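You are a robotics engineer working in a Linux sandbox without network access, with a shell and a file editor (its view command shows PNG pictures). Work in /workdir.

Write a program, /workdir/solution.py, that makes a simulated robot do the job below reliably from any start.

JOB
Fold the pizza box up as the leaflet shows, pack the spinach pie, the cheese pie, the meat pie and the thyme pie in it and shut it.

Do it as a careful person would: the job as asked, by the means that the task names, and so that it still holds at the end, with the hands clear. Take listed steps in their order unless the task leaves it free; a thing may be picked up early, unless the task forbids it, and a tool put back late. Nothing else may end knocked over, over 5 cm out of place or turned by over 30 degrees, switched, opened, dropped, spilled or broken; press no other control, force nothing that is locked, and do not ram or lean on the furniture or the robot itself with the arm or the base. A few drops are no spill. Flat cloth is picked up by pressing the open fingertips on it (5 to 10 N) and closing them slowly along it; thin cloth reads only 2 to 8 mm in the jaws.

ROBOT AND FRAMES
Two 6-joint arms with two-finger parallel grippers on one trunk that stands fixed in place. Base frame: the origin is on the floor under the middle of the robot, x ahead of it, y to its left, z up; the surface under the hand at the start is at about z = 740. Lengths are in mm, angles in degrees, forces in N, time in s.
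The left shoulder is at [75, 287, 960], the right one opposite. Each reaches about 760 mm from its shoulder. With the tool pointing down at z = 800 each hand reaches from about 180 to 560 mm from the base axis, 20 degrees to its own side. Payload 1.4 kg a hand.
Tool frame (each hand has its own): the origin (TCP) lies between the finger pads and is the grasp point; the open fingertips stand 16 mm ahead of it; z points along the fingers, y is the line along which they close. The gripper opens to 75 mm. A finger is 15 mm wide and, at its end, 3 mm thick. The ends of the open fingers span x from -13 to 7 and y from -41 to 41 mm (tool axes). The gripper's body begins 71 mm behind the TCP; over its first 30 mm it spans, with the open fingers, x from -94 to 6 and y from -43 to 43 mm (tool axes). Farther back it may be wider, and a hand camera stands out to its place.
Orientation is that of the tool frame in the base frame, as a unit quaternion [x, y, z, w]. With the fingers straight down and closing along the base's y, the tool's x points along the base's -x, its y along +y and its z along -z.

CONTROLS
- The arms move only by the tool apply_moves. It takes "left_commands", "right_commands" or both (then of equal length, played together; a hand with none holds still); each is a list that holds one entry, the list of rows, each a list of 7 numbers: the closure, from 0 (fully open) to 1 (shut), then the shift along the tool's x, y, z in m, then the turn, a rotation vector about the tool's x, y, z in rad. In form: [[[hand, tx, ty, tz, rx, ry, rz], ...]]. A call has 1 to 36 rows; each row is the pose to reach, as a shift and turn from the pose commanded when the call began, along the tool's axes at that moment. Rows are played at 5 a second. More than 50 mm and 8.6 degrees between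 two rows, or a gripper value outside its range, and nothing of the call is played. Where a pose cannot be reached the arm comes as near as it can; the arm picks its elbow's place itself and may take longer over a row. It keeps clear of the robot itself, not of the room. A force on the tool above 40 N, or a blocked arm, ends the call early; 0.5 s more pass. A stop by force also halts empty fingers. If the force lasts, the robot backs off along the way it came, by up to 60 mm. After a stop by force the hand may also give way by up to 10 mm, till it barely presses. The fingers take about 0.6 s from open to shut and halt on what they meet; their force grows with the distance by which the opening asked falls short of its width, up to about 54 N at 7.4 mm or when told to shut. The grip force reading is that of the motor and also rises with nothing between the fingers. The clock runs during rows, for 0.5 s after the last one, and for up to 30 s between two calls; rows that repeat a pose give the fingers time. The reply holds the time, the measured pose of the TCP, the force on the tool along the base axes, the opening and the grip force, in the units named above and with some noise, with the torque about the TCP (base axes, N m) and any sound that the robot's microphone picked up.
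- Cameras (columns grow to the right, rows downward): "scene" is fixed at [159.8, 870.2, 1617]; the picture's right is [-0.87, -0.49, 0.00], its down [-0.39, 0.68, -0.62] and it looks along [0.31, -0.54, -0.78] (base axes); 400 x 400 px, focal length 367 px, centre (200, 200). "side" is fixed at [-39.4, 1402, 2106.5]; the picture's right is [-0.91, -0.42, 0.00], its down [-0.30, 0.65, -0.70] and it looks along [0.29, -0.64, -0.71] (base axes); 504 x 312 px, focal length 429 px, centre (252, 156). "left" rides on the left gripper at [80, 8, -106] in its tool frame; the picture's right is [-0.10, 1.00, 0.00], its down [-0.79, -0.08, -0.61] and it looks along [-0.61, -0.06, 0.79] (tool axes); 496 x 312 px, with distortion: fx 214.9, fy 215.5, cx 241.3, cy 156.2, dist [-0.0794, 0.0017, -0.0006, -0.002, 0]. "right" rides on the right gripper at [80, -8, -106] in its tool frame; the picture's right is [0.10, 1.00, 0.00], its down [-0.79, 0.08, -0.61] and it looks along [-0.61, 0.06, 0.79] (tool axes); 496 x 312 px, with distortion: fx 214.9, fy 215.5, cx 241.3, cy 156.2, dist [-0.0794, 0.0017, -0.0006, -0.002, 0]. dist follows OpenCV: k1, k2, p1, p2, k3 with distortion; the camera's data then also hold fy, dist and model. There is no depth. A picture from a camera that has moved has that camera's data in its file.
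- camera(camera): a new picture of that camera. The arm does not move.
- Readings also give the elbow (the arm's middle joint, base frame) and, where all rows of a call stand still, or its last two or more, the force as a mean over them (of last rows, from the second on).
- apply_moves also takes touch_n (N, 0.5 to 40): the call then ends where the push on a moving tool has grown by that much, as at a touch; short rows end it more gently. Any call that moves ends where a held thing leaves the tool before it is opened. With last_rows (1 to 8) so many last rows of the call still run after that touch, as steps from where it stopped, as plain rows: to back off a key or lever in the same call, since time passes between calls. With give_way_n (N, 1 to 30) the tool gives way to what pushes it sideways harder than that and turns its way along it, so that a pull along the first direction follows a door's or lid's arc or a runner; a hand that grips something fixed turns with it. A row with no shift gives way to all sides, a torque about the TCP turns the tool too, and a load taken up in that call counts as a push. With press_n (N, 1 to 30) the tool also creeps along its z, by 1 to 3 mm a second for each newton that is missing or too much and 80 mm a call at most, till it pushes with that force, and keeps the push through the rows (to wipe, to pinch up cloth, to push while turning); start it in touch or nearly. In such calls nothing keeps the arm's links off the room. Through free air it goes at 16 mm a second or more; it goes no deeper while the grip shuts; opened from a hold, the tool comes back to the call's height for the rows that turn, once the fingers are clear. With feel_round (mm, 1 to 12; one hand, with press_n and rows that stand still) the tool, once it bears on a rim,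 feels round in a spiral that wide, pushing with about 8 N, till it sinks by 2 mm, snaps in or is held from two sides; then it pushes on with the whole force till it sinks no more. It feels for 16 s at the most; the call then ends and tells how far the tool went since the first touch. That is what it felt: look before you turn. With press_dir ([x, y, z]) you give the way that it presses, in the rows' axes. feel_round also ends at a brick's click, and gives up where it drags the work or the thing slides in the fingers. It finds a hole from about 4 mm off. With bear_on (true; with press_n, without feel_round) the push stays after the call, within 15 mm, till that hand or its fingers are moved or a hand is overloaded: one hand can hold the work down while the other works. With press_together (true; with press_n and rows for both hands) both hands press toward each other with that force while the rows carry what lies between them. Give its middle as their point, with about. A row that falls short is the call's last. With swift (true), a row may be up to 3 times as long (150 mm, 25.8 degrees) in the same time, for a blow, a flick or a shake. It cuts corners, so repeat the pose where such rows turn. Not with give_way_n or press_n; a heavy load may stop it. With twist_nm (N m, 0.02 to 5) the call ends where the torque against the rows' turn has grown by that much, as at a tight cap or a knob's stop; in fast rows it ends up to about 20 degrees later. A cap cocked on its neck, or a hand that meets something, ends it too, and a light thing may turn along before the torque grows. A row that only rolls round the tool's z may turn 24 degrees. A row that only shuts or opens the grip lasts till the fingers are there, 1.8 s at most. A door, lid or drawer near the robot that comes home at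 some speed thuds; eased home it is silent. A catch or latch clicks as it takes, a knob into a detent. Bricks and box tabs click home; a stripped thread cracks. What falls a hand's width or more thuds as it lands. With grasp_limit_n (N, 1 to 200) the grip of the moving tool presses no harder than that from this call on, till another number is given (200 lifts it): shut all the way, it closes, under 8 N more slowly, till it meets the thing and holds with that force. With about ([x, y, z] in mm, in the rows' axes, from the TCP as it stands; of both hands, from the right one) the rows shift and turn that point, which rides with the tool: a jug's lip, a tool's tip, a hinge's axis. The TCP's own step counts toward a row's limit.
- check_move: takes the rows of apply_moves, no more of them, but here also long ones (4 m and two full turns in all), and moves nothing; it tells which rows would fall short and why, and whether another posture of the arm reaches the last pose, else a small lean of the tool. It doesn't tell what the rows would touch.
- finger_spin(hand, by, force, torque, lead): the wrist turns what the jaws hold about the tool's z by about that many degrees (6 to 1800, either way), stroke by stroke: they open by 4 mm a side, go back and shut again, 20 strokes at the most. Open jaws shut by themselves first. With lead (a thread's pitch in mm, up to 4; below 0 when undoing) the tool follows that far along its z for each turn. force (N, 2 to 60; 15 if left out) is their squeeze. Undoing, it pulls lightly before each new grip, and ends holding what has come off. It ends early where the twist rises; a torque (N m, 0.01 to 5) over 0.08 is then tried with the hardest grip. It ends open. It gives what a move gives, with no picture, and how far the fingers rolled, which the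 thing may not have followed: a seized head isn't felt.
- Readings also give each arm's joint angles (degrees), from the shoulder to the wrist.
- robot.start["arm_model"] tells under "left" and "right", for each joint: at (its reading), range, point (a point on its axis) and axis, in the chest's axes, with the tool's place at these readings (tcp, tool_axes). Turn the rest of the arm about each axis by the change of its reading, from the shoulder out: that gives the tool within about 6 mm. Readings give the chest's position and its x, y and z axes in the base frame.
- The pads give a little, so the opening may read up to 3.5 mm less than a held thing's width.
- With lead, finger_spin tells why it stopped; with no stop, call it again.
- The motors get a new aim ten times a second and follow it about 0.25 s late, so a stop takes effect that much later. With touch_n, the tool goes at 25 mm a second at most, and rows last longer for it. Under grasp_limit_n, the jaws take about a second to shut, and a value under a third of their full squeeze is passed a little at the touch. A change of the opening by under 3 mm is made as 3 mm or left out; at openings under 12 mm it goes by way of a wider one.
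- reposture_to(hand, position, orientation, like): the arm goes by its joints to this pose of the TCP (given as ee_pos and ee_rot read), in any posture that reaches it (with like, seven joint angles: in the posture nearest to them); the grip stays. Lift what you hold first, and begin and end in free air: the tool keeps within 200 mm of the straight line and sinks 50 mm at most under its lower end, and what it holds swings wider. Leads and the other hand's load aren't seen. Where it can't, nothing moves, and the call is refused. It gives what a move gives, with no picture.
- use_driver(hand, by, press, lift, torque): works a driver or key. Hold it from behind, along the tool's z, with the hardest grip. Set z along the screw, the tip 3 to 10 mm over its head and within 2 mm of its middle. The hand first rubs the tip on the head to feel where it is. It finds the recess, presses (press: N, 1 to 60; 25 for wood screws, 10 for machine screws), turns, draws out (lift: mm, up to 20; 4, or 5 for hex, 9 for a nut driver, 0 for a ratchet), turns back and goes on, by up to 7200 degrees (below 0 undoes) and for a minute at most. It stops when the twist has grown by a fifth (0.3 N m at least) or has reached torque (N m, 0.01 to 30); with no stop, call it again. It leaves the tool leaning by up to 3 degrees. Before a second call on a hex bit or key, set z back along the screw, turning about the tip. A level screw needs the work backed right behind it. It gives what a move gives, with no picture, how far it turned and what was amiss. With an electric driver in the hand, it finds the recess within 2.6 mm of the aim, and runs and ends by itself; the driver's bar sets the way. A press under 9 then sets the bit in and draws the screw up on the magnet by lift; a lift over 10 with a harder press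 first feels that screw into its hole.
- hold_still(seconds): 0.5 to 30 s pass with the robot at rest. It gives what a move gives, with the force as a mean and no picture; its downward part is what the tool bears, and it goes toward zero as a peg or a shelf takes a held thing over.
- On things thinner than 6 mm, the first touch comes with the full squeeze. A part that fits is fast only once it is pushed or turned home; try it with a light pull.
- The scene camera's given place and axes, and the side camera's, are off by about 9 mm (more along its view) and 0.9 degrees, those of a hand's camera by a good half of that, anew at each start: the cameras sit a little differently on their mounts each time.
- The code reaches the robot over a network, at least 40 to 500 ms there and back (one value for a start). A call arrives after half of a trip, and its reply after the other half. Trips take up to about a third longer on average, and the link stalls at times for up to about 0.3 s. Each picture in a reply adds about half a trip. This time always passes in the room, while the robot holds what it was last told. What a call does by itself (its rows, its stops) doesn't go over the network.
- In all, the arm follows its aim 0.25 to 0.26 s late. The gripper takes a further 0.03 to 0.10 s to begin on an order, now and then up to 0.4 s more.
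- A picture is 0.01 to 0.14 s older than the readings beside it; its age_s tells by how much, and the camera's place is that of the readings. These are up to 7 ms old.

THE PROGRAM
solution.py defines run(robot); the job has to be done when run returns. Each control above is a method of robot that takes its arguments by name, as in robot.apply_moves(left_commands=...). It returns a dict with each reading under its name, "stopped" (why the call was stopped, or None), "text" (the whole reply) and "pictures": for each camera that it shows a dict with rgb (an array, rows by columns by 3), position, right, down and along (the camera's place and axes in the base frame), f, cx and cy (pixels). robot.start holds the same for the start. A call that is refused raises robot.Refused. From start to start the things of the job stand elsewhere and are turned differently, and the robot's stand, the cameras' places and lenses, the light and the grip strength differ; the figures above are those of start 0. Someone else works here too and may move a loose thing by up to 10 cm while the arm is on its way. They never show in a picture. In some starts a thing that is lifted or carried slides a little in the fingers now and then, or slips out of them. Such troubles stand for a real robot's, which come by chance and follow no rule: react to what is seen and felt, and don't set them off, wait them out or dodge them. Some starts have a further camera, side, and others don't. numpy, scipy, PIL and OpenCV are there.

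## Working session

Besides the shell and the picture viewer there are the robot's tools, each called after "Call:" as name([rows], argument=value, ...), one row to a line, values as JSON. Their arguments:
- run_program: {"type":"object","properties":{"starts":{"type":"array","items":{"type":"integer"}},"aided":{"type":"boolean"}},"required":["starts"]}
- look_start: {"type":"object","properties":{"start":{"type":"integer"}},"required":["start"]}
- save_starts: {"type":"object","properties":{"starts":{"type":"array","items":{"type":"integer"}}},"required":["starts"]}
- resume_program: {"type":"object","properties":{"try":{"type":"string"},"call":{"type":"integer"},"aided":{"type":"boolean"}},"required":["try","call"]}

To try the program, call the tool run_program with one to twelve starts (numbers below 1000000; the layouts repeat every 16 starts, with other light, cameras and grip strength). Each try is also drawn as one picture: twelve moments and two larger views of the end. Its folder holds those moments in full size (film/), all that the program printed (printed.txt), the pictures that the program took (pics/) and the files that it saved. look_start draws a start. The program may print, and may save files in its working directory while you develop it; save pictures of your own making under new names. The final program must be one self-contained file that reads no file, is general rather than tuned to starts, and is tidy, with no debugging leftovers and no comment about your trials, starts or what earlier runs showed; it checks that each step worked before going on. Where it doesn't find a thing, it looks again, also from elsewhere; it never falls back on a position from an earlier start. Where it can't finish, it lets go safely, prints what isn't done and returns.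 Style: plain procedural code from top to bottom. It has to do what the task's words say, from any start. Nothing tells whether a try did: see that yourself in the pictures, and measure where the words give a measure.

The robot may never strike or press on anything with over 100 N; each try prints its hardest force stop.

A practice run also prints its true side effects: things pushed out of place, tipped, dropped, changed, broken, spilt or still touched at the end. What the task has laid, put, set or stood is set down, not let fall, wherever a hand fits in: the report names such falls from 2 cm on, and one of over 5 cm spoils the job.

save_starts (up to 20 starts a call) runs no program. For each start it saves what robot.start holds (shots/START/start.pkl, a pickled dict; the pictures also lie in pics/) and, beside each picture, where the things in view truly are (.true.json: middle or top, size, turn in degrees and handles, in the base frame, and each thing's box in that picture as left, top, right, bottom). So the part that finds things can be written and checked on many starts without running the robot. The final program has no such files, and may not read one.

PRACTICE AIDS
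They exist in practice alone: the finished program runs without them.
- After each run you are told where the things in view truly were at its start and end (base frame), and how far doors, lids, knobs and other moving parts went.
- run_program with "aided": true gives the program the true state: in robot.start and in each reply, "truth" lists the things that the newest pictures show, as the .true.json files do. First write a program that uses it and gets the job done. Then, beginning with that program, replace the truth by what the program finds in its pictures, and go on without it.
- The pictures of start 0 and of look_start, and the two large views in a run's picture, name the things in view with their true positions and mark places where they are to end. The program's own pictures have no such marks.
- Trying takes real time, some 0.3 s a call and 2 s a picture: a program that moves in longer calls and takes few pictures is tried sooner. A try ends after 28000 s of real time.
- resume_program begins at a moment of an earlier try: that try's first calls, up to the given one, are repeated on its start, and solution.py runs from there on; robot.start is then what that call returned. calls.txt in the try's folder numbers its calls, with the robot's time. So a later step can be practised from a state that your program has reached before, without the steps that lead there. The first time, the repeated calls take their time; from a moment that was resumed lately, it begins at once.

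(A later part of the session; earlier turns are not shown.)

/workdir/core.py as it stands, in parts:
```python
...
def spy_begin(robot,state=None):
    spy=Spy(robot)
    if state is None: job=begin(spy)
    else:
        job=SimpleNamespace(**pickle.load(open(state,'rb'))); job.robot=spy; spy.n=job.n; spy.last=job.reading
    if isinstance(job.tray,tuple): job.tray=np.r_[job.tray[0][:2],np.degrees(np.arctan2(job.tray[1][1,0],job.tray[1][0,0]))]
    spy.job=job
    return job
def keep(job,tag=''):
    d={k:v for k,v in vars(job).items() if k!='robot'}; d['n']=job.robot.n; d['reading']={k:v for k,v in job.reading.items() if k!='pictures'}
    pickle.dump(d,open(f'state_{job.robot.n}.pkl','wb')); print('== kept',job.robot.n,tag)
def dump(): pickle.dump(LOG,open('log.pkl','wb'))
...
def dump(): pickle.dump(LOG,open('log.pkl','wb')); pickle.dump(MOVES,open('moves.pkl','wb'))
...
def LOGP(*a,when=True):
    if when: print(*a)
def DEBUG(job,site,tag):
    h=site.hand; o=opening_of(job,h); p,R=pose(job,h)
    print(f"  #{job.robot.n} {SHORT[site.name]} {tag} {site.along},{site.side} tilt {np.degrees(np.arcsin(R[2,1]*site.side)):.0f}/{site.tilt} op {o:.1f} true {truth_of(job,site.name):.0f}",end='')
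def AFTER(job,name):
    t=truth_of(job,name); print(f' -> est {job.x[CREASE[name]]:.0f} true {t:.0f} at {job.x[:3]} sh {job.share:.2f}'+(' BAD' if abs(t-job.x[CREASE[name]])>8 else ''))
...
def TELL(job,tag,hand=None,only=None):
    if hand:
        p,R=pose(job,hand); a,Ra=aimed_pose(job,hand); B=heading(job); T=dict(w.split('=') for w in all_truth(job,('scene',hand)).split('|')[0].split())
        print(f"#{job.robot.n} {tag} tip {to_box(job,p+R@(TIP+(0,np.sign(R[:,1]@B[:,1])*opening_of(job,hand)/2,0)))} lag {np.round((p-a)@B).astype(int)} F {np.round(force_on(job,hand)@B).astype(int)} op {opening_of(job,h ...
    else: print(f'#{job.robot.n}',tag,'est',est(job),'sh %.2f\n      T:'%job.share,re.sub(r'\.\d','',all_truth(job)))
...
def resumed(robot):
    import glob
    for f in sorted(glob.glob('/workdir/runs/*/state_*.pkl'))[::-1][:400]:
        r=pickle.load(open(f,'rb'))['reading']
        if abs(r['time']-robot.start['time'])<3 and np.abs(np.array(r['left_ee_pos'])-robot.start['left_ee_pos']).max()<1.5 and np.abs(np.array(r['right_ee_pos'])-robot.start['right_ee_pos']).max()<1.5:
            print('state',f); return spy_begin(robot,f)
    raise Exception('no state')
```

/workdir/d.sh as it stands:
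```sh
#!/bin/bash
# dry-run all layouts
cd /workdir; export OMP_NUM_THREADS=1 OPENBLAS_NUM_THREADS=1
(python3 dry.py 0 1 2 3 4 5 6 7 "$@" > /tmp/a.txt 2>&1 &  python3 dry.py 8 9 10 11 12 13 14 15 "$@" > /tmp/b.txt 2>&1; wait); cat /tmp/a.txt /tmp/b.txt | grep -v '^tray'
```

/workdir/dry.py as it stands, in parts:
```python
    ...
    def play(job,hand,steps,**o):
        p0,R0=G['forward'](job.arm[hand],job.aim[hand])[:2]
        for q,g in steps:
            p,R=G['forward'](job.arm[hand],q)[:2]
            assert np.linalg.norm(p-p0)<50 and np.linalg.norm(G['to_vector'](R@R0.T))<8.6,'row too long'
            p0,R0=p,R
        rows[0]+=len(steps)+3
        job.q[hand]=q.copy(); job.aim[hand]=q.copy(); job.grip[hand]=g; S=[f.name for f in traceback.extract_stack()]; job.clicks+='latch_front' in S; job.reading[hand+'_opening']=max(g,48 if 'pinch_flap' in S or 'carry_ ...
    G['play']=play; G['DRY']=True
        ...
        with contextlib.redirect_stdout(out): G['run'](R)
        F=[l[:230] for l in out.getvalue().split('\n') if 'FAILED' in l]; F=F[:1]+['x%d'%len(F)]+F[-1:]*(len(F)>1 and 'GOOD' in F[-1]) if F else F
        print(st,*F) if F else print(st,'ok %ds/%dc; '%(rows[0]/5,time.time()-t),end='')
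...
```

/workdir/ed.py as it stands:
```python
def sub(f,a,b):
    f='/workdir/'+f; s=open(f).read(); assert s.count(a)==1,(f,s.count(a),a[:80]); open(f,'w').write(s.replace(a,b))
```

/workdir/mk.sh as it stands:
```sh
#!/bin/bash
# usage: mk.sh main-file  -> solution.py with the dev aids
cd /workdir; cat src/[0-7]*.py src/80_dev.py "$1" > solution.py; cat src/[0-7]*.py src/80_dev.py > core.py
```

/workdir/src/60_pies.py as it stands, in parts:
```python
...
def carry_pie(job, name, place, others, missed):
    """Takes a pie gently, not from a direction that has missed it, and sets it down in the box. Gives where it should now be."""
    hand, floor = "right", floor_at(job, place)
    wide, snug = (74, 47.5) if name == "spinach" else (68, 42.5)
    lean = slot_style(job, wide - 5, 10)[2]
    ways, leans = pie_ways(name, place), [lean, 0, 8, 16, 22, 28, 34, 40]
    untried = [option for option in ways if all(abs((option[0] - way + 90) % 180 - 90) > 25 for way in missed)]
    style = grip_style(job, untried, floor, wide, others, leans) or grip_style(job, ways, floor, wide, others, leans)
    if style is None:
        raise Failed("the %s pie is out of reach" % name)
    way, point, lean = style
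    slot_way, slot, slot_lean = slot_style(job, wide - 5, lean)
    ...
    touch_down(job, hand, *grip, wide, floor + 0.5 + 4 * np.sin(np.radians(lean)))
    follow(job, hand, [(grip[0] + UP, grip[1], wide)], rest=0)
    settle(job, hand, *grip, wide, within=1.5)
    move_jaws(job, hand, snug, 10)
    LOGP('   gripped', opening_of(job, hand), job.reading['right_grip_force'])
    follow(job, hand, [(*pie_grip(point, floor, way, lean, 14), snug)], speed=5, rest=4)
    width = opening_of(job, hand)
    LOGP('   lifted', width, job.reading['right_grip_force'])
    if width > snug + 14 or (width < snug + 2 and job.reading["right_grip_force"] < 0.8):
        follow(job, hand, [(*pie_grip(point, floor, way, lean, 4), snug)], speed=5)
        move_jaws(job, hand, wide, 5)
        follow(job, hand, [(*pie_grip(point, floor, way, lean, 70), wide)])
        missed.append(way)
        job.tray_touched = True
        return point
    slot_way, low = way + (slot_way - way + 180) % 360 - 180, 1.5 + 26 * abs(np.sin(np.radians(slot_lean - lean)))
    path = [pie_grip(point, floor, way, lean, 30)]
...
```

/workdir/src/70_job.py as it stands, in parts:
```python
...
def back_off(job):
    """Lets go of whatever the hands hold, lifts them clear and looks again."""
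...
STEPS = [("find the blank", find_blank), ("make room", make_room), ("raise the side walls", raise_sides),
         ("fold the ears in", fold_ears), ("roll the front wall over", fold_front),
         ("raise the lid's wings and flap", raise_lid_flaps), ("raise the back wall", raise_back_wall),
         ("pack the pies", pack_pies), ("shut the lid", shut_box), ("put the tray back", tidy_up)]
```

```bash
cd /workdir; cat > /tmp/e.py <<'E'
from ed import sub
sub('dry.py',"job.told[hand]=(p,R)","job.reading[hand+'_grip_force']=3; job.told[hand]=(p,R)")
P='src/60_pies.py'
sub(P,'(74, 47.5) if name == "spinach" else (68, 42.5)','(74, 48) if name == "spinach" else (68, 43)')
sub(P,'''(width < snug + 2 and job.reading["right_grip_force"] < 0.8)''','''(width < snug + 2.5 and job.reading["right_grip_force"] < 0.6)''')
E
python3 /tmp/e.py
cat > src/75_run.py <<'E'


def attempt(job, words, step):
    """Does a step, drawing back and trying anew where it goes wrong. Tells if it got done."""
    for _ in range(4):
        try:
            step(job)
            DONE(job, words)
            return True
        except (Failed, job.robot.Refused) as trouble:
            print("Could not %s: %s." % (words, str(trouble).splitlines()[0]))
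            FAILED(job, trouble)
            back_off(job)
            TELL(job, 'backed off')
    return False


def run(robot):
    job = begin(robot)
    undone = []
    for words, step in STEPS:
        if undone or not attempt(job, words, step):
            undone.append(words)
    if not attempt(job, "put the tray back", tidy_up):
        undone.append("put the tray back")
    print("Not done: %s." % "; ".join(undone) if undone else "The box is folded, packed and shut.")
E
cat > /tmp/e.py <<'E'
from ed import sub
sub('src/70_job.py',''', ("shut the lid", shut_box), ("put the tray back", tidy_up)]''',''', ("shut the lid", shut_box)]''')
E
python3 /tmp/e.py
cat > m1.py <<'E'
import traceback,time,sys
FIRST,LAST=0,99
done=[]
def DONE(job,words):
    k=([w for w,_ in STEPS0]+[words]).index(words)
    if k>1: TELL(job,words)
    keep(job,'%d t=%.0f'%(k,job.reading['time'])); done.append(k)
    if k>=LAST: raise SystemExit
def FAILED(job,e):
    print("FAILED",str(e)[:150],[(f.name) for f in traceback.extract_tb(e.__traceback__)][1:]); done.append('F(%s)'%str(e)[:40])
    if 'DRY' in globals() and not os.environ.get('RETRY'): raise SystemExit
    keep(job,'failed')
STEPS0=list(STEPS); _run=run; _begin=begin
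def begin(robot):
    if isinstance(robot,Spy): return _begin(robot)
    return spy_begin(robot) if FIRST==0 or 'DRY' in globals() else resumed(robot)
def run(robot):
    out=sys.stdout
    if 'DRY' not in globals(): sys.stdout=open('log.txt','w',buffering=1); STEPS[:]=STEPS0[FIRST:]
    try: _run(robot)
    except SystemExit: pass
    finally:
        dump(); sys.stdout=out
        if 'DRY' not in globals(): print(*done)
E
sed -i "s/F\[:1\]+\['x%d'%len(F)\]+F\[-1:\]\*(len(F)>1 and 'GOOD' in F\[-1\])/F[:1]+['x%d'%len(F)]+['GAVE UP']*('Not done' in out.getvalue())/" dry.py
cat > final.sh <<'E'
#!/bin/bash
# builds the clean program as final.py
cd /workdir; cat src/[0-7]*.py | grep -v -E '^\s*(LOGP|DEBUG|TELL|AFTER|keep|DONE|FAILED)\(' > final.py; python3 -m pyflakes final.py 2>/dev/null; python3 -c "import ast;ast.parse(open('final.py').read())" && wc -l final.py
E
chmod +x final.sh; ./mk.sh m1.py; ./d.sh; RETRY=1 SEED=7 ./d.sh; ./final.sh
```

```text
0 ok 1072s/7c; 1 ok 1192s/8c; 2 ok 1188s/8c; 3 ok 1187s/9c; 4 ok 1074s/6c; 5 ok 1004s/6c; 6 ok 1136s/7c; 7 ok 1114s/6c; 8 ok 1127s/7c; 9 ok 1070s/6c; 10 ok 1075s/8c; 11 ok 1146s/8c; 12 ok 1012s/6c; 13 ok 1170s/9c; 14 ok 1130s/8c; 15 ok 1165s/7c; 
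0 ok 1094s/7c; 1 ok 1221s/8c; 2 ok 1213s/9c; 3 ok 1201s/9c; 4 ok 1080s/6c; 5 ok 1000s/6c; 6 ok 1088s/7c; 7 ok 1135s/7c; 8 ok 1137s/7c; 9 ok 1061s/6c; 10 ok 1085s/9c; 11 ok 1162s/8c; 12 ok 1015s/6c; 13 ok 1128s/8c; 14 ok 1081s/7c; 15 ok 1211s/8c; 
2112 final.py
```

```bash
cd /workdir; rm -rf bak/src_run58; cp -r src bak/src_run58
./mk.sh m1.py; free -m
```

```text
               total        used        free      shared  buff/cache   available
Mem:            3984         341        3492          13         398        3642
Swap:              0           0           0
```

Call:
run_program(starts=[32,33,34,35,36,37,38,40,42,43,46,47])

```text
start 32: the program ran to its end; ended at 1386 s after 1227 calls; force stops 0; side effects: none; picture: runs/058_start32/film.png
truly, at the start (base frame, mm): pizza box middle [440.0, 317.0, 741.0], turned 1.0 degrees; spinach pie middle [497.0, -156.0, 754.0], turned -17.0 degrees; pizza box inside top [440.0, 318.0, 743.0], turned 1.0 degrees; cheese pie middle [600.0, -104.0, 753.0], turned 155.0 degrees; meat pie middle [568.0, -188.0, 753.0], turned -26.0 degrees; thyme pie middle [527.0, -76.0, 753.0], turned -13.0 degrees; pizza box left front ear middle [319.0, 187.0, 741.0], turned to -0.0 degrees (shut 90.0, open 0.0); pizza box wall top middle [443.0, 158.0, 741.0], turned to -0.0 degrees (shut 90.0, open 0.0); pizza box inner wall middle [443.0, 129.0, 741.0], turned to 0.0 degrees (shut 90.0, open 0.0); pizza box front wall middle [442.0, 188.0, 741.0], turned to -0.0 degrees (shut 90.0, open 0.0); pizza box left side middle [317.0, 315.0, 741.0], turned to 0.0 degrees (shut 90.0, open 0.0); pizza box right front ear middle [565.0, 191.0, 741.0], turned to -0.0 degrees (shut 90.0, open 0.0); pizza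 box left back ear middle [315.0, 442.0, 741.0], turned to 0.0 degrees (shut 90.0, open 0.0); pizza box right side middle [563.0, 319.0, 741.0], turned to 0.0 degrees (shut 90.0, open 0.0); red tin middle [510.0, -680.0, 760.0], turned -96.0 degrees; pizza box back wall middle [438.0, 445.0, 741.0], turned to -0.0 degrees (shut 90.0, open 0.0)
truly, at the end (base frame, mm): pizza box middle [388.0, 120.0, 741.0], turned 7.0 degrees; spinach pie middle [411.0, 159.0, 753.0], turned 52.0 degrees; pizza box inside top [387.0, 122.0, 743.0], turned 7.0 degrees; cheese pie middle [341.0, 153.0, 752.0], turned -168.0 degrees; meat pie middle [420.0, 88.0, 752.0], turned 49.0 degrees; thyme pie middle [351.0, 81.0, 752.0], turned 23.0 degrees; pizza box back wall middle [375.0, 222.0, 768.0], turned to 87.3 degrees (shut 90.0, open 0.0); pizza box right back ear middle [442.0, 226.0, 768.0], turned to 89.4 degrees (shut 90.0, open 0.0); pizza box left back ear middle [309.0, 209.0, 768.0], turned to 89.4 degrees (shut 90.0, open 0.0); pizza box lid middle [387.0, 128.0, 802.0], turned to 88.0 degrees (shut 90.0, open 0.0); pizza box right lid wing middle [479.0, 134.0, 782.0], turned to 88.1 degrees (shut 90.0, open 0.0); pizza box left lid wing middle [296.0, 111.0, 782.0], turned to 89.8 degrees (shut 90.0, open 0.0); pizza box right side middle [484.0, 132.0, 768.0], turned to 89.7 degrees (shut 90.0, open 0.0); pizza box left side middle [292.0, 108.0, 768.0], turned to 89.6 degrees (shut 90.0, open 0.0); small baking tin middle [543.0, -141.0, 746.0], turned -22.0 degrees; red tin middle [510.0, -680.0, 760.0], turned -96.0 degrees
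truly, parts that move: pizza box left front ear turns from 90 (shut) to 0 (open) degrees: -0 at the start, -1 to 144.9 on the way, 89.6 at the end; pizza box wall top turns from 90 (shut) to 0 (open) degrees: -0 at the start, -0.3 to 97.8 on the way, 89.4 at the end; pizza box inner wall turns from 90 (shut) to 0 (open) degrees: 0 at the start, 0 to 110.1 on the way, 89.9 at the end; pizza box front wall turns from 90 (shut) to 0 (open) degrees: -0 at the start, -1 to 90.5 on the way, 89.5 at the end; pizza box left side turns from 90 (shut) to 0 (open) degrees: 0 at the start, 0 to 121.1 on the way, 89.6 at the end; pizza box right front ear turns from 90 (shut) to 0 (open) degrees: -0 at the start, -36.7 to 145.5 on the way, 89.6 at the end; pizza box left back ear turns from 90 (shut) to 0 (open) degrees: 0 at the start, -0.9 to 144.7 on the way, 89.4 at the end; pizza box right side turns from 90 (shut) to 0 (open) degrees: 0 at the start, 0 to 150 on the way, 89.7 at the end
0 1 2 3 4 5 6 7 8 9

start 33: the program ran to its end; ended at 1526 s after 1257 calls; force stops 0; side effects: pie box lid is still touched; picture: runs/058_start33/film.png
truly, at the start (base frame, mm): pizza box middle [502.0, 288.0, 741.0], turned 18.0 degrees; spinach pie middle [506.0, -128.0, 754.0], turned 96.0 degrees; pizza box inside top [502.0, 289.0, 743.0], turned 18.0 degrees; cheese pie middle [418.0, -53.0, 753.0], turned -92.0 degrees; meat pie middle [508.0, -49.0, 753.0], turned 87.0 degrees; thyme pie middle [421.0, -130.0, 753.0], turned 100.0 degrees; pizza box left side middle [385.0, 249.0, 741.0], turned to 0.0 degrees (shut 90.0, open 0.0); pizza box left front ear middle [425.0, 128.0, 741.0], turned to -0.0 degrees (shut 90.0, open 0.0); pizza box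 front wall middle [542.0, 166.0, 741.0], turned to -0.0 degrees (shut 90.0, open 0.0); pizza box left back ear middle [345.0, 370.0, 741.0], turned to 0.0 degrees (shut 90.0, open 0.0); pizza box wall top middle [552.0, 137.0, 741.0], turned to -0.0 degrees (shut 90.0, open 0.0); pizza box inner wall middle [561.0, 110.0, 741.0], turned to 0.0 degrees (shut 90.0, open 0.0); pizza box back wall middle [462.0, 409.0, 741.0], turned to -0.0 degrees (shut 90.0, open 0.0); pizza box right side middle [619.0, 326.0, 741.0], turned to 0.0 degrees (shut 90.0, open 0.0); pizza box right front ear middle [659.0, 205.0, 741.0], turned to -0.0 degrees (shut 90.0, open 0.0); small baking tin middle [464.0, -90.0, 746.0], turned 92.0 degrees
truly, at the end (base frame, mm): pizza box middle [388.0, 134.0, 741.0], turned 6.0 degrees; meat pie middle [423.0, 101.0, 752.0], turned 50.0 degrees; thyme pie middle [353.0, 96.0, 752.0], turned 106.0 degrees; pizza box lid middle [386.0, 153.0, 837.0], turned to 69.1 degrees (shut 90.0, open 0.0); pizza box lid flap middle [395.0, 58.0, 859.0], turned to 91.0 degrees (shut 90.0, open 0.0); pizza box left lid wing middle [295.0, 132.0, 820.0], turned to 89.1 degrees (shut 90.0, open 0.0); pizza box right lid wing middle [478.0, 150.0, 820.0], turned to 91.2 degrees (shut 90.0, open 0.0); pizza box wall top middle [398.0, 36.0, 794.0], turned to 94.2 degrees (shut 90.0, open 0.0); pizza box left side middle [292.0, 124.0, 768.0], turned to 89.7 degrees (shut 90.0, open 0.0); pizza box back wall middle [378.0, 237.0, 768.0], turned to 84.7 degrees (shut 90.0, open 0.0); pizza box right side middle [484.0, 143.0, 768.0], turned to 89.8 degrees (shut 90.0, open 0.0); pizza box inner wall middle [397.0, 39.0, 768.0], turned to 85.1 degrees (shut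 90.0, open 0.0); pizza box left back ear middle [311.0, 225.0, 768.0], turned to 89.3 degrees (shut 90.0, open 0.0); pizza box front wall middle [398.0, 32.0, 768.0], turned to 89.5 degrees (shut 90.0, open 0.0); pizza box left front ear middle [331.0, 29.0, 768.0], turned to 89.6 degrees (shut 90.0, open 0.0); small baking tin middle [479.0, -90.0, 746.0], turned 92.0 degrees
truly, parts that move: pizza box left side turns from 90 (shut) to 0 (open) degrees: 0 at the start, 0 to 138.5 on the way, 89.7 at the end; pizza box left front ear turns from 90 (shut) to 0 (open) degrees: -0 at the start, -5.8 to 145.4 on the way, 89.6 at the end; pizza box front wall turns from 90 (shut) to 0 (open) degrees: -0 at the start, -0.2 to 90.5 on the way, 89.5 at the end; pizza box left back ear turns from 90 (shut) to 0 (open) degrees: 0 at the start, -6 to 144.8 on the way, 89.3 at the end; pizza box wall top turns from 90 (shut) to 0 (open) degrees: -0 at the start, -0.3 to 98.3 on the way, 94.2 at the end; pizza box inner wall turns from 90 (shut) to 0 (open) degrees: 0 at the start, 0 to 100.3 on the way, 85.1 at the end; pizza box back wall turns from 90 (shut) to 0 (open) degrees: -0 at the start, -2.1 to 87.3 on the way, 84.7 at the end; pizza box right side turns from 90 (shut) to 0 (open) degrees: 0 at the start, 0 to 152.6 on the way, 89.8 at the end
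0 1 2 3 4 5 6 7 8 9

start 34: the program ran to its end; ended at 1599 s after 1256 calls; force stops 2, the hardest at 40 N; side effects: none; picture: runs/058_start34/film.png
truly, at the start (base frame, mm): pizza box middle [499.0, 130.0, 741.0], turned 15.0 degrees; spinach pie middle [522.0, -225.0, 754.0], turned 98.0 degrees; pizza box inside top [499.0, 132.0, 743.0], turned 15.0 degrees; cheese pie middle [433.0, -152.0, 753.0], turned -90.0 degrees; meat pie middle [523.0, -146.0, 753.0], turned 89.0 degrees; thyme pie middle [438.0, -230.0, 753.0], turned 102.0 degrees; pizza box left side middle [380.0, 98.0, 741.0], turned to 0.0 degrees (shut 90.0, open 0.0); pizza box left back ear middle [347.0, 221.0, 741.0], turned to 0.0 degrees (shut 90.0, open 0.0); small baking tin middle [480.0, -188.0, 746.0], turned 94.0 degrees; pizza box left front ear middle [414.0, -25.0, 741.0], turned to -0.0 degrees (shut 90.0, open 0.0); pizza box back wall middle [466.0, 254.0, 741.0], turned to -0.0 degrees (shut 90.0, open 0.0); pizza box left lid wing middle [323.0, 346.0, 741.0], turned to 0.0 degrees (shut 90.0, open 0.0); pizza box front wall middle [533.0, 6.0, 741.0], turned to -0.0 degrees (shut 90.0, open 0.0); pizza box inner wall middle [549.0, -51.0, 741.0], turned to 0.0 degrees (shut 90.0, open 0.0); pizza box wall top middle [541.0, -22.0, 741.0], turned to -0.0 degrees (shut 90.0, open 0.0); pizza box lid middle [433.0, 373.0, 741.0], turned to 0.0 degrees (shut 90.0, open 0.0)
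truly, at the end (base frame, mm): pizza box middle [391.0, 117.0, 741.0], turned 4.0 degrees; spinach pie middle [418.0, 155.0, 753.0], turned -130.0 degrees; pizza box inside top [391.0, 119.0, 743.0], turned 4.0 degrees; cheese pie middle [347.0, 150.0, 752.0], turned -85.0 degrees; meat pie middle [426.0, 85.0, 752.0], turned 50.0 degrees; thyme pie middle [354.0, 77.0, 752.0], turned 107.0 degrees; pizza box back wall middle [383.0, 220.0, 768.0], turned to 87.3 degrees (shut 90.0, open 0.0); pizza box left back ear middle [316.0, 210.0, 768.0], turned to 89.4 degrees (shut 90.0, open 0.0); pizza box right back ear middle [451.0, 221.0, 768.0], turned to 89.4 degrees (shut 90.0, open 0.0); small baking tin middle [480.0, -188.0, 746.0], turned 94.0 degrees; pizza box lid middle [391.0, 125.0, 802.0], turned to 88.4 degrees (shut 90.0, open 0.0); pizza box left lid wing middle [299.0, 113.0, 781.0], turned to 89.3 degrees (shut 90.0, open 0.0); pizza box left side middle [295.0, 110.0, 768.0], turned to 89.5 degrees (shut 90.0, open 0.0); pizza box right lid wing middle [484.0, 127.0, 781.0], turned to 88.1 degrees (shut 90.0, open 0.0); pizza box right side middle [488.0, 125.0, 768.0], turned to 89.6 degrees (shut 90.0, open 0.0); pizza box lid flap middle [398.0, 28.0, 787.0], turned to 90.2 degrees (shut 90.0, open 0.0)
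truly, parts that move: pizza box left side turns from 90 (shut) to 0 (open) degrees: 0 at the start, 0 to 117.3 on the way, 89.5 at the end; pizza box left back ear turns from 90 (shut) to 0 (open) degrees: 0 at the start, -0.1 to 145 on the way, 89.4 at the end; pizza box left front ear turns from 90 (shut) to 0 (open) degrees: -0 at the start, -1.2 to 145.1 on the way, 89.6 at the end; pizza box back wall turns from 90 (shut) to 0 (open) degrees: -0 at the start, -0.9 to 87.3 on the way, 87.3 at the end; pizza box left lid wing turns from 90 (shut) to 0 (open) degrees: 0 at the start, 0 to 157.1 on the way, 89.3 at the end; pizza box front wall turns from 90 (shut) to 0 (open) degrees: -0 at the start, -0.8 to 90.5 on the way, 89.5 at the end; pizza box inner wall turns from 90 (shut) to 0 (open) degrees: 0 at the start, 0 to 110.5 on the way, 93.2 at the end; pizza box wall top turns from 90 (shut) to 0 (open) degrees: -0 at the start, -0.2 to 98.1 on the way, 86 at the end
0 1 2 3 4 5 6 7 8 9

start 35: the program ran to its end; ended at 795 s after 643 calls; force stops 0; side effects: none; picture: runs/058_start35/film.png
truly, at the start (base frame, mm): pizza box middle [456.0, 164.0, 741.0], turned -1.0 degrees; spinach pie middle [664.0, -340.0, 754.0], turned 28.0 degrees; pizza box inside top [456.0, 166.0, 743.0], turned -1.0 degrees; cheese pie middle [701.0, -231.0, 753.0], turned -160.0 degrees; meat pie middle [738.0, -313.0, 753.0], turned 19.0 degrees; thyme pie middle [630.0, -262.0, 753.0], turned 32.0 degrees; pizza box left front ear middle [332.0, 38.0, 741.0], turned to -0.0 degrees (shut 90.0, open 0.0); pizza box left side middle [333.0, 166.0, 741.0], turned to -0.0 degrees (shut 90.0, open 0.0); pizza box front wall middle [455.0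, 36.0, 741.0], turned to -0.0 degrees (shut 90.0, open 0.0); pizza box wall top middle [454.0, 6.0, 741.0], turned to -0.0 degrees (shut 90.0, open 0.0); pizza box inner wall middle [454.0, -23.0, 741.0], turned to 0.0 degrees (shut 90.0, open 0.0); pizza box left back ear middle [335.0, 294.0, 741.0], turned to 0.0 degrees (shut 90.0, open 0.0); pizza box right front ear middle [578.0, 35.0, 741.0], turned to -0.0 degrees (shut 90.0, open 0.0); pizza box back wall middle [458.0, 293.0, 741.0], turned to -0.0 degrees (shut 90.0, open 0.0); pizza box right side middle [579.0, 163.0, 741.0], turned to 0.0 degrees (shut 90.0, open 0.0)
truly, at the end (base frame, mm): pizza box middle [396.0, 223.0, 741.0], turned -2.0 degrees; spinach pie middle [651.0, -345.0, 754.0], turned 28.0 degrees; pizza box inside top [396.0, 224.0, 743.0], turned -2.0 degrees; cheese pie middle [691.0, -236.0, 753.0], turned -161.0 degrees; meat pie middle [724.0, -320.0, 753.0], turned 18.0 degrees; thyme pie middle [619.0, -267.0, 753.0], turned 31.0 degrees; pizza box left back ear middle [322.0, 326.0, 776.0], turned to 85.7 degrees (shut 90.0, open 0.0); pizza box back wall middle [401.0, 351.0, 741.0], turned to -0.0 degrees (shut 90.0, open 0.0); pizza box lid middle [405.0, 474.0, 741.0], turned to -0.0 degrees (shut 90.0, open 0.0); pizza box left lid wing middle [292.0, 481.0, 742.0], turned to 0.0 degrees (shut 90.0, open 0.0); pizza box right back ear middle [471.0, 320.0, 772.0], turned to 86.0 degrees (shut 90.0, open 0.0); pizza box left side middle [291.0, 226.0, 767.0], turned to 70.6 degrees (shut 90.0, open 0.0); pizza box right lid wing middle [518.0, 473.0, 742.0], turned to 0.4 degrees (shut 90.0, open 0.0); pizza box lid flap middle [409.0, 592.0, 742.0], turned to 0.2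 degrees (shut 90.0, open 0.0); pizza box right side middle [497.0, 219.0, 768.0], turned to 81.4 degrees (shut 90.0, open 0.0); pizza box left front ear middle [287.0, 99.0, 767.0], turned to -0.0 degrees (shut 90.0, open 0.0)
truly, parts that move: pizza box left front ear turns from 90 (shut) to 0 (open) degrees: -0 at the start, -0 to -0 on the way, -0 at the end; pizza box left side turns from 90 (shut) to 0 (open) degrees: -0 at the start, -0 to 120.8 on the way, 70.6 at the end; pizza box front wall turns from 90 (shut) to 0 (open) degrees: -0 at the start, -0.6 to 0.3 on the way, 0 at the end; pizza box wall top turns from 90 (shut) to 0 (open) degrees: -0 at the start, -0.3 to 0.1 on the way, -0.1 at the end; pizza box inner wall turns from 90 (shut) to 0 (open) degrees: 0 at the start, 0 to 0.4 on the way, -0 at the end; pizza box left back ear turns from 90 (shut) to 0 (open) degrees: 0 at the start, 0 to 145.1 on the way, 85.7 at the end; pizza box right front ear turns from 90 (shut) to 0 (open) degrees: -0 at the start, -40.3 to 0.3 on the way, -15.8 at the end; pizza box back wall turns from 90 (shut) to 0 (open) degrees: -0 at the start, -0.2 to 0.2 on the way, -0 at the end
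0 1 2 F(the far front ear does not stay in) F(the far front ear does not stay in) F(the far front ear does not stay in) F(the far front ear does not stay in) 9

start 36: the program ran to its end; ended at 968 s after 698 calls; force stops 0; side effects: none; picture: runs/058_start36/film.png
truly, at the start (base frame, mm): pizza box middle [386.0, 135.0, 741.0], turned 20.0 degrees; spinach pie middle [414.0, -330.0, 754.0], turned 28.0 degrees; pizza box inside top [385.0, 137.0, 743.0], turned 20.0 degrees; cheese pie middle [451.0, -221.0, 753.0], turned -160.0 degrees; meat pie middle [487.0, -303.0, 753.0], turned 19.0 degrees; thyme pie middle [380.0, -252.0, 753.0], turned 32.0 degrees; pizza box left side middle [271.0, 92.0, 741.0], turned to 0.0 degrees (shut 90.0, open 0.0); pizza box left front ear middle [315.0, -27.0, 741.0], turned to -0.0 degrees (shut 90.0, open 0.0); pizza box front wall middle [431.0, 15.0, 741.0], turned to -0.0 degrees (shut 90.0, open 0.0); pizza box wall top middle [441.0, -13.0, 741.0], turned to -0.0 degrees (shut 90.0, open 0.0); pizza box left back ear middle [226.0, 212.0, 741.0], turned to 0.0 degrees (shut 90.0, open 0.0); small baking tin middle [434.0, -278.0, 746.0], turned 24.0 degrees; pizza box back wall middle [341.0, 255.0, 741.0], turned to -0.0 degrees (shut 90.0, open 0.0); pizza box inner wall middle [451.0, -41.0, 741.0], turned to 0.0 degrees (shut 90.0, open 0.0); pizza box right side middle [502.0, 178.0, 741.0], turned to 0.0 degrees (shut 90.0, open 0.0); pizza box right front ear middle [546.0, 58.0, 741.0], turned to -0.0 degrees (shut 90.0, open 0.0)
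truly, at the end (base frame, mm): pizza box middle [383.0, 133.0, 741.0], turned 9.0 degrees; spinach pie middle [414.0, -330.0, 754.0], turned 28.0 degrees; pizza box inside top [382.0, 135.0, 743.0], turned 9.0 degrees; cheese pie middle [451.0, -221.0, 753.0], turned -160.0 degrees; meat pie middle [487.0, -303.0, 753.0], turned 19.0 degrees; thyme pie middle [380.0, -252.0, 753.0], turned 32.0 degrees; pizza box lid middle [342.0, 381.0, 742.0], turned to -0.1 degrees (shut 90.0, open 0.0); pizza box lid flap middle [322.0, 498.0, 741.0], turned to 0.0 degrees (shut 90.0, open 0.0); pizza box right lid wing middle [453.0, 403.0, 742.0], turned to 0.1 degrees (shut 90.0, open 0.0); pizza box left lid wing middle [230.0, 366.0, 742.0], turned to 1.2 degrees (shut 90.0, open 0.0); small baking tin middle [434.0, -278.0, 746.0], turned 24.0 degrees; pizza box back wall middle [362.0, 260.0, 742.0], turned to 0.1 degrees (shut 90.0, open 0.0); pizza box right back ear middle [433.0, 243.0, 768.0], turned to 86.1 degrees (shut 90.0, open 0.0); pizza box left back ear middle [297.0, 221.0, 771.0], turned to 85.8 degrees (shut 90.0, open 0.0); pizza box right side middle [478.0, 149.0, 768.0], turned to 90.1 degrees (shut 90.0, open 0.0); pizza box left side middle [285.0, 117.0, 768.0], turned to 83.7 degrees (shut 90.0, open 0.0)
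truly, parts that move: pizza box left side turns from 90 (shut) to 0 (open) degrees: 0 at the start, 0 to 139.9 on the way, 83.7 at the end; pizza box left front ear turns from 90 (shut) to 0 (open) degrees: -0 at the start, -8.1 to 145.8 on the way, 86.8 at the end; pizza box front wall turns from 90 (shut) to 0 (open) degrees: -0 at the start, -0.1 to 90.6 on the way, 52 at the end; pizza box wall top turns from 90 (shut) to 0 (open) degrees: -0 at the start, -10.3 to 75.2 on the way, 28.4 at the end; pizza box left back ear turns from 90 (shut) to 0 (open) degrees: 0 at the start, -8.3 to 144.9 on the way, 85.8 at the end; pizza box back wall turns from 90 (shut) to 0 (open) degrees: -0 at the start, -1 to 4.5 on the way, 0.1 at the end; pizza box inner wall turns from 90 (shut) to 0 (open) degrees: 0 at the start, 0 to 143.7 on the way, 80 at the end; pizza box right side turns from 90 (shut) to 0 (open) degrees: 0 at the start, 0 to 149.8 on the way, 90.1 at the end
0 1 2 3 F(the front wall does not stay rolled over) F(the front wall does not stay rolled over) F(the front wall does not stay rolled over) F(the front wall does not stay rolled over) 9

start 37: the program ran to its end; ended at 1274 s after 1007 calls; force stops 2, the hardest at 40 N; side effects: none; picture: runs/058_start37/film.png
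truly, at the start (base frame, mm): pizza box middle [290.0, 152.0, 741.0], turned 6.0 degrees; spinach pie middle [331.0, -185.0, 754.0], turned -139.0 degrees; pizza box inside top [290.0, 154.0, 743.0], turned 6.0 degrees; cheese pie middle [319.0, -300.0, 753.0], turned 33.0 degrees; meat pie middle [265.0, -228.0, 753.0], turned -148.0 degrees; thyme pie middle [382.0, -253.0, 753.0], turned -135.0 degrees; pizza box front wall middle [303.0, 25.0, 741.0], turned to -0.0 degrees (shut 90.0, open 0.0); pizza box wall top middle [306.0, -5.0, 741.0], turned to -0.0 degrees (shut 90.0, open 0.0); pizza box inner wall middle [309.0, -34.0, 741.0], turned to 0.0 degrees (shut 90.0, open 0.0); pizza box left front ear middle [181.0, 13.0, 741.0], turned to -0.0 degrees (shut 90.0, open 0.0); small baking tin middle [323.0, -241.0, 746.0], turned -143.0 degrees; pizza box left side middle [168.0, 140.0, 741.0], turned to 0.0 degrees (shut 90.0, open 0.0); pizza box right front ear middle [426.0, 38.0, 741.0], turned to -0.0 degrees (shut 90.0, open 0.0); pizza box right side middle [413.0, 165.0, 741.0], turned to 0.0 degrees (shut 90.0, open 0.0); pizza box back wall middle [278.0, 280.0, 741.0], turned to -0.0 degrees (shut 90.0, open 0.0); pizza box left back ear middle [155.0, 267.0, 741.0], turned to 0.0 degrees (shut 90.0, open 0.0)
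truly, at the end (base frame, mm): pizza box middle [370.0, 127.0, 742.0], turned 6.0 degrees; spinach pie middle [331.0, -185.0, 754.0], turned -139.0 degrees; pizza box inside top [370.0, 129.0, 743.0], turned 6.0 degrees; cheese pie middle [319.0, -300.0, 753.0], turned 33.0 degrees; meat pie middle [265.0, -228.0, 753.0], turned -148.0 degrees; thyme pie middle [382.0, -253.0, 753.0], turned -135.0 degrees; pizza box lid middle [345.0, 377.0, 741.0], turned to 0.0 degrees (shut 90.0, open 0.0); pizza box lid flap middle [333.0, 495.0, 742.0], turned to 0.1 degrees (shut 90.0, open 0.0); pizza box left lid wing middle [232.0, 369.0, 742.0], turned to 0.5 degrees (shut 90.0, open 0.0); pizza box right lid wing middle [457.0, 392.0, 742.0], turned to 0.4 degrees (shut 90.0, open 0.0); small baking tin middle [323.0, -241.0, 746.0], turned -143.0 degrees; pizza box back wall middle [358.0, 255.0, 742.0], turned to -0.0 degrees (shut 90.0, open 0.0); pizza box left back ear middle [290.0, 220.0, 771.0], turned to 85.7 degrees (shut 90.0, open 0.0); pizza box right back ear middle [428.0, 234.0, 769.0], turned to 85.8 degrees (shut 90.0, open 0.0); pizza box left side middle [272.0, 117.0, 768.0], turned to 83.8 degrees (shut 90.0, open 0.0); pizza box right side middle [468.0, 137.0, 768.0], turned to 87.6 degrees (shut 90.0, open 0.0)
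truly, parts that move: pizza box front wall turns from 90 (shut) to 0 (open) degrees: -0 at the start, -1 to 90.6 on the way, 52 at the end; pizza box wall top turns from 90 (shut) to 0 (open) degrees: -0 at the start, -1.6 to 74.5 on the way, 30 at the end; pizza box inner wall turns from 90 (shut) to 0 (open) degrees: 0 at the start, 0 to 125.1 on the way, 73.9 at the end; pizza box left front ear turns from 90 (shut) to 0 (open) degrees: -0 at the start, -8 to 145 on the way, 86.2 at the end; pizza box left side turns from 90 (shut) to 0 (open) degrees: 0 at the start, 0 to 139.9 on the way, 83.8 at the end; pizza box right front ear turns from 90 (shut) to 0 (open) degrees: -0 at the start, -19.7 to 145.7 on the way, 86.4 at the end; pizza box right side turns from 90 (shut) to 0 (open) degrees: 0 at the start, 0 to 146 on the way, 87.6 at the end; pizza box back wall turns from 90 (shut) to 0 (open) degrees: -0 at the start, -2.5 to 2.1 on the way, -0 at the end
0 1 F(left hand would fall short: row 2, 3, 4,) 2 F(left hand would fall short: row 17, 18, ) F(left hand would fall short: row 15, 16, ) F(left hand would fall short: row 14, 15, ) 3 F(the front wall does not stay rolled over) F(the front wall does not stay rolled over) F(the front wall does not stay rolled over) F(the front wall does not stay rolled over) 9

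start 38: the program ran to its end; ended at 1058 s after 872 calls; force stops 0; side effects: none; picture: runs/058_start38/film.png
truly, at the start (base frame, mm): pizza box middle [338.0, 367.0, 741.0], turned 17.0 degrees; spinach pie middle [380.0, -98.0, 754.0], turned 47.0 degrees; pizza box inside top [338.0, 368.0, 743.0], turned 17.0 degrees; cheese pie middle [380.0, 18.0, 753.0], turned -141.0 degrees; meat pie middle [441.0, -48.0, 753.0], turned 38.0 degrees; thyme pie middle [323.0, -35.0, 753.0], turned 51.0 degrees; pizza box left front ear middle [258.0, 209.0, 741.0], turned to -0.0 degrees (shut 90.0, open 0.0); pizza box front wall middle [376.0, 244.0, 741.0], turned to -0.0 degrees (shut 90.0, open 0.0); pizza box wall top middle [385.0, 215.0, 741.0], turned to -0.0 degrees (shut 90.0, open 0.0); pizza box inner wall middle [393.0, 187.0, 741.0], turned to -0.0 degrees (shut 90.0, open 0.0); pizza box left side middle [221.0, 331.0, 741.0], turned to 0.0 degrees (shut 90.0, open 0.0); pizza box right front ear middle [493.0, 281.0, 741.0], turned to -0.0 degrees (shut 90.0, open 0.0); red tin middle [410.0, -680.0, 760.0], turned -96.0 degrees; pizza box right side middle [456.0, 403.0, 741.0], turned to 0.0 degrees (shut 90.0, open 0.0); pizza box left back ear middle [184.0, 453.0, 741.0], turned to 0.0 degrees (shut 90.0, open 0.0); pizza box back wall middle [301.0, 489.0, 741.0], turned to -0.0 degrees (shut 90.0, open 0.0)
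truly, at the end (base frame, mm): pizza box middle [364.0, 289.0, 742.0], turned 10.0 degrees; spinach pie middle [380.0, -90.0, 754.0], turned 45.0 degrees; pizza box inside top [363.0, 290.0, 743.0], turned 10.0 degrees; cheese pie middle [383.0, 25.0, 753.0], turned -142.0 degrees; meat pie middle [442.0, -42.0, 753.0], turned 37.0 degrees; thyme pie middle [324.0, -26.0, 753.0], turned 49.0 degrees; pizza box inner wall middle [387.0, 156.0, 797.0], turned to 79.1 degrees (shut 90.0, open 0.0); pizza box left side middle [266.0, 271.0, 768.0], turned to 83.5 degrees (shut 90.0, open 0.0); pizza box left front ear middle [312.0, 177.0, 771.0], turned to 85.6 degrees (shut 90.0, open 0.0); pizza box right front ear middle [449.0, 202.0, 770.0], turned to 86.1 degrees (shut 90.0, open 0.0); pizza box right side middle [460.0, 306.0, 768.0], turned to 86.9 degrees (shut 90.0, open 0.0); pizza box front wall middle [385.0, 167.0, 756.0], turned to 33.5 degrees (shut 90.0, open 0.0); pizza box wall top middle [390.0, 143.0, 773.0], turned to 13.0 degrees (shut 90.0, open 0.0); pizza box left back ear middle [277.0, 375.0, 771.0], turned to 85.4 degrees (shut 90.0, open 0.0); pizza box right back ear middle [414.0, 400.0, 770.0], turned to 85.6 degrees (shut 90.0, open 0.0); pizza box back wall middle [341.0, 415.0, 742.0], turned to -0.1 degrees (shut 90.0, open 0.0)
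truly, parts that move: pizza box left front ear turns from 90 (shut) to 0 (open) degrees: -0 at the start, -8 to 145.3 on the way, 85.6 at the end; pizza box front wall turns from 90 (shut) to 0 (open) degrees: -0 at the start, -0.8 to 90.6 on the way, 33.5 at the end; pizza box wall top turns from 90 (shut) to 0 (open) degrees: -0 at the start, -10.2 to 73.2 on the way, 13 at the end; pizza box inner wall turns from 90 (shut) to 0 (open) degrees: -0 at the start, -0 to 138.5 on the way, 79.1 at the end; pizza box left side turns from 90 (shut) to 0 (open) degrees: 0 at the start, 0 to 139.9 on the way, 83.5 at the end; pizza box right front ear turns from 90 (shut) to 0 (open) degrees: -0 at the start, -16.8 to 145.5 on the way, 86.1 at the end; pizza box right side turns from 90 (shut) to 0 (open) degrees: 0 at the start, 0 to 145 on the way, 86.9 at the end; pizza box left back ear turns from 90 (shut) to 0 (open) degrees: 0 at the start, -8.2 to 144.7 on the way, 85.4 at the end
0 1 2 3 F(the front wall does not stay rolled over) F(the front wall does not stay rolled over) F(the front wall does not stay rolled over) F(the front wall does not stay rolled over) 9

start 40: the program ran to its end; ended at 1489 s after 1194 calls; force stops 0; side effects: pie cheese broken; picture: runs/058_start40/film.png
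truly, at the start (base frame, mm): pizza box middle [335.0, 235.0, 741.0], turned 23.0 degrees; spinach pie middle [466.0, -114.0, 754.0], turned 140.0 degrees; pizza box inside top [335.0, 236.0, 743.0], turned 23.0 degrees; cheese pie middle [351.0, -122.0, 753.0], turned -48.0 degrees; meat pie middle [413.0, -57.0, 753.0], turned 131.0 degrees; thyme pie middle [407.0, -176.0, 753.0], turned 144.0 degrees; pizza box left front ear middle [272.0, 69.0, 741.0], turned to -0.0 degrees (shut 90.0, open 0.0); pizza box front wall middle [385.0, 116.0, 741.0], turned to -0.0 degrees (shut 90.0, open 0.0); pizza box wall top middle [397.0, 89.0, 741.0], turned to -0.0 degrees (shut 90.0, open 0.0); small baking tin middle [410.0, -116.0, 746.0], turned 136.0 degrees; pizza box left side middle [222.0, 187.0, 741.0], turned to 0.0 degrees (shut 90.0, open 0.0); pizza box inner wall middle [408.0, 62.0, 741.0], turned to -0.0 degrees (shut 90.0, open 0.0); pizza box right front ear middle [498.0, 165.0, 741.0], turned to -0.0 degrees (shut 90.0, open 0.0); pizza box right side middle [449.0, 283.0, 741.0], turned to 0.0 degrees (shut 90.0, open 0.0); pizza box left back ear middle [172.0, 304.0, 741.0], turned to 0.0 degrees (shut 90.0, open 0.0); pizza box back wall middle [285.0, 353.0, 741.0], turned to -0.0 degrees (shut 90.0, open 0.0)
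truly, at the end (base frame, mm): pizza box middle [381.0, 147.0, 741.0], turned 7.0 degrees; pizza box inside top [381.0, 149.0, 743.0], turned 7.0 degrees; cheese pie middle [337.0, 183.0, 752.0], turned 3.0 degrees; thyme pie middle [344.0, 108.0, 752.0], turned -163.0 degrees; pizza box lid middle [380.0, 155.0, 803.0], turned to 87.7 degrees (shut 90.0, open 0.0); pizza box left lid wing middle [290.0, 138.0, 782.0], turned to 89.3 degrees (shut 90.0, open 0.0); pizza box lid flap middle [393.0, 58.0, 790.0], turned to 90.5 degrees (shut 90.0, open 0.0); pizza box left side middle [286.0, 135.0, 768.0], turned to 90.2 degrees (shut 90.0, open 0.0); pizza box wall top middle [394.0, 49.0, 795.0], turned to 90.1 degrees (shut 90.0, open 0.0); pizza box back wall middle [369.0, 249.0, 768.0], turned to 87.2 degrees (shut 90.0, open 0.0); pizza box right lid wing middle [473.0, 161.0, 782.0], turned to 88.1 degrees (shut 90.0, open 0.0); pizza box left back ear middle [303.0, 236.0, 768.0], turned to 89.5 degrees (shut 90.0, open 0.0); pizza box inner wall middle [393.0, 53.0, 768.0], turned to 89.2 degrees (shut 90.0, open 0.0); pizza box right side middle [477.0, 159.0, 768.0], turned to 89.6 degrees (shut 90.0, open 0.0); pizza box right back ear middle [436.0, 253.0, 768.0], turned to 89.4 degrees (shut 90.0, open 0.0); pizza box front wall middle [394.0, 46.0, 768.0], turned to 89.5 degrees (shut 90.0, open 0.0)
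truly, parts that move: pizza box left front ear turns from 90 (shut) to 0 (open) degrees: -0 at the start, -6.4 to 144.9 on the way, 89.6 at the end; pizza box front wall turns from 90 (shut) to 0 (open) degrees: -0 at the start, -1.3 to 90.5 on the way, 89.5 at the end; pizza box wall top turns from 90 (shut) to 0 (open) degrees: -0 at the start, -0.3 to 97.6 on the way, 90.1 at the end; pizza box left side turns from 90 (shut) to 0 (open) degrees: 0 at the start, 0 to 138.8 on the way, 90.2 at the end; pizza box inner wall turns from 90 (shut) to 0 (open) degrees: -0 at the start, -0 to 100.1 on the way, 89.2 at the end; pizza box right front ear turns from 90 (shut) to 0 (open) degrees: -0 at the start, -17.9 to 145.1 on the way, 89.6 at the end; pizza box right side turns from 90 (shut) to 0 (open) degrees: 0 at the start, 0 to 145.3 on the way, 89.6 at the end; pizza box left back ear turns from 90 (shut) to 0 (open) degrees: 0 at the start, -6.6 to 144.7 on the way, 89.5 at the end
0 1 2 3 4 5 6 7 8 9

start 42: the program ran to its end; ended at 1546 s after 1209 calls; force stops 0; side effects: none; picture: runs/058_start42/film.png
truly, at the start (base frame, mm): pizza box middle [417.0, 198.0, 741.0], turned 7.0 degrees; spinach pie middle [574.0, -129.0, 754.0], turned -25.0 degrees; pizza box inside top [416.0, 199.0, 743.0], turned 7.0 degrees; cheese pie middle [683.0, -93.0, 753.0], turned 147.0 degrees; meat pie middle [640.0, -171.0, 753.0], turned -34.0 degrees; thyme pie middle [615.0, -55.0, 753.0], turned -21.0 degrees; pizza box left side middle [294.0, 183.0, 741.0], turned to 0.0 degrees (shut 90.0, open 0.0); red tin middle [460.0, -680.0, 760.0], turned -96.0 degrees; pizza box left front ear middle [310.0, 56.0, 741.0], turned to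 -0.0 degrees (shut 90.0, open 0.0); pizza box left back ear middle [279.0, 309.0, 741.0], turned to 0.0 degrees (shut 90.0, open 0.0); pizza box front wall middle [432.0, 70.0, 741.0], turned to -0.0 degrees (shut 90.0, open 0.0); pizza box wall top middle [436.0, 41.0, 741.0], turned to -0.0 degrees (shut 90.0, open 0.0); pizza box back wall middle [401.0, 325.0, 741.0], turned to -0.0 degrees (shut 90.0, open 0.0); pizza box inner wall middle [439.0, 12.0, 741.0], turned to 0.0 degrees (shut 90.0, open 0.0); pizza box right side middle [539.0, 213.0, 741.0], turned to 0.0 degrees (shut 90.0, open 0.0); pizza box right front ear middle [554.0, 86.0, 741.0], turned to -0.0 degrees (shut 90.0, open 0.0)
truly, at the end (base frame, mm): pizza box middle [372.0, 118.0, 741.0], turned 6.0 degrees; spinach pie middle [398.0, 157.0, 753.0], turned 51.0 degrees; pizza box inside top [372.0, 119.0, 743.0], turned 6.0 degrees; cheese pie middle [327.0, 154.0, 752.0], turned -162.0 degrees; meat pie middle [404.0, 87.0, 752.0], turned 48.0 degrees; thyme pie middle [335.0, 81.0, 752.0], turned 15.0 degrees; pizza box back wall middle [362.0, 220.0, 768.0], turned to 87.2 degrees (shut 90.0, open 0.0); pizza box right back ear middle [429.0, 222.0, 768.0], turned to 89.4 degrees (shut 90.0, open 0.0); pizza box left back ear middle [295.0, 209.0, 768.0], turned to 89.5 degrees (shut 90.0, open 0.0); pizza box lid middle [371.0, 125.0, 803.0], turned to 87.7 degrees (shut 90.0, open 0.0); pizza box left lid wing middle [280.0, 111.0, 782.0], turned to 90.0 degrees (shut 90.0, open 0.0); pizza box right lid wing middle [464.0, 129.0, 782.0], turned to 88.1 degrees (shut 90.0, open 0.0); pizza box left side middle [276.0, 108.0, 768.0], turned to 89.9 degrees (shut 90.0, open 0.0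); pizza box right side middle [468.0, 127.0, 768.0], turned to 89.7 degrees (shut 90.0, open 0.0); red tin middle [460.0, -680.0, 760.0], turned -96.0 degrees; pizza box lid flap middle [381.0, 28.0, 789.0], turned to 90.5 degrees (shut 90.0, open 0.0)
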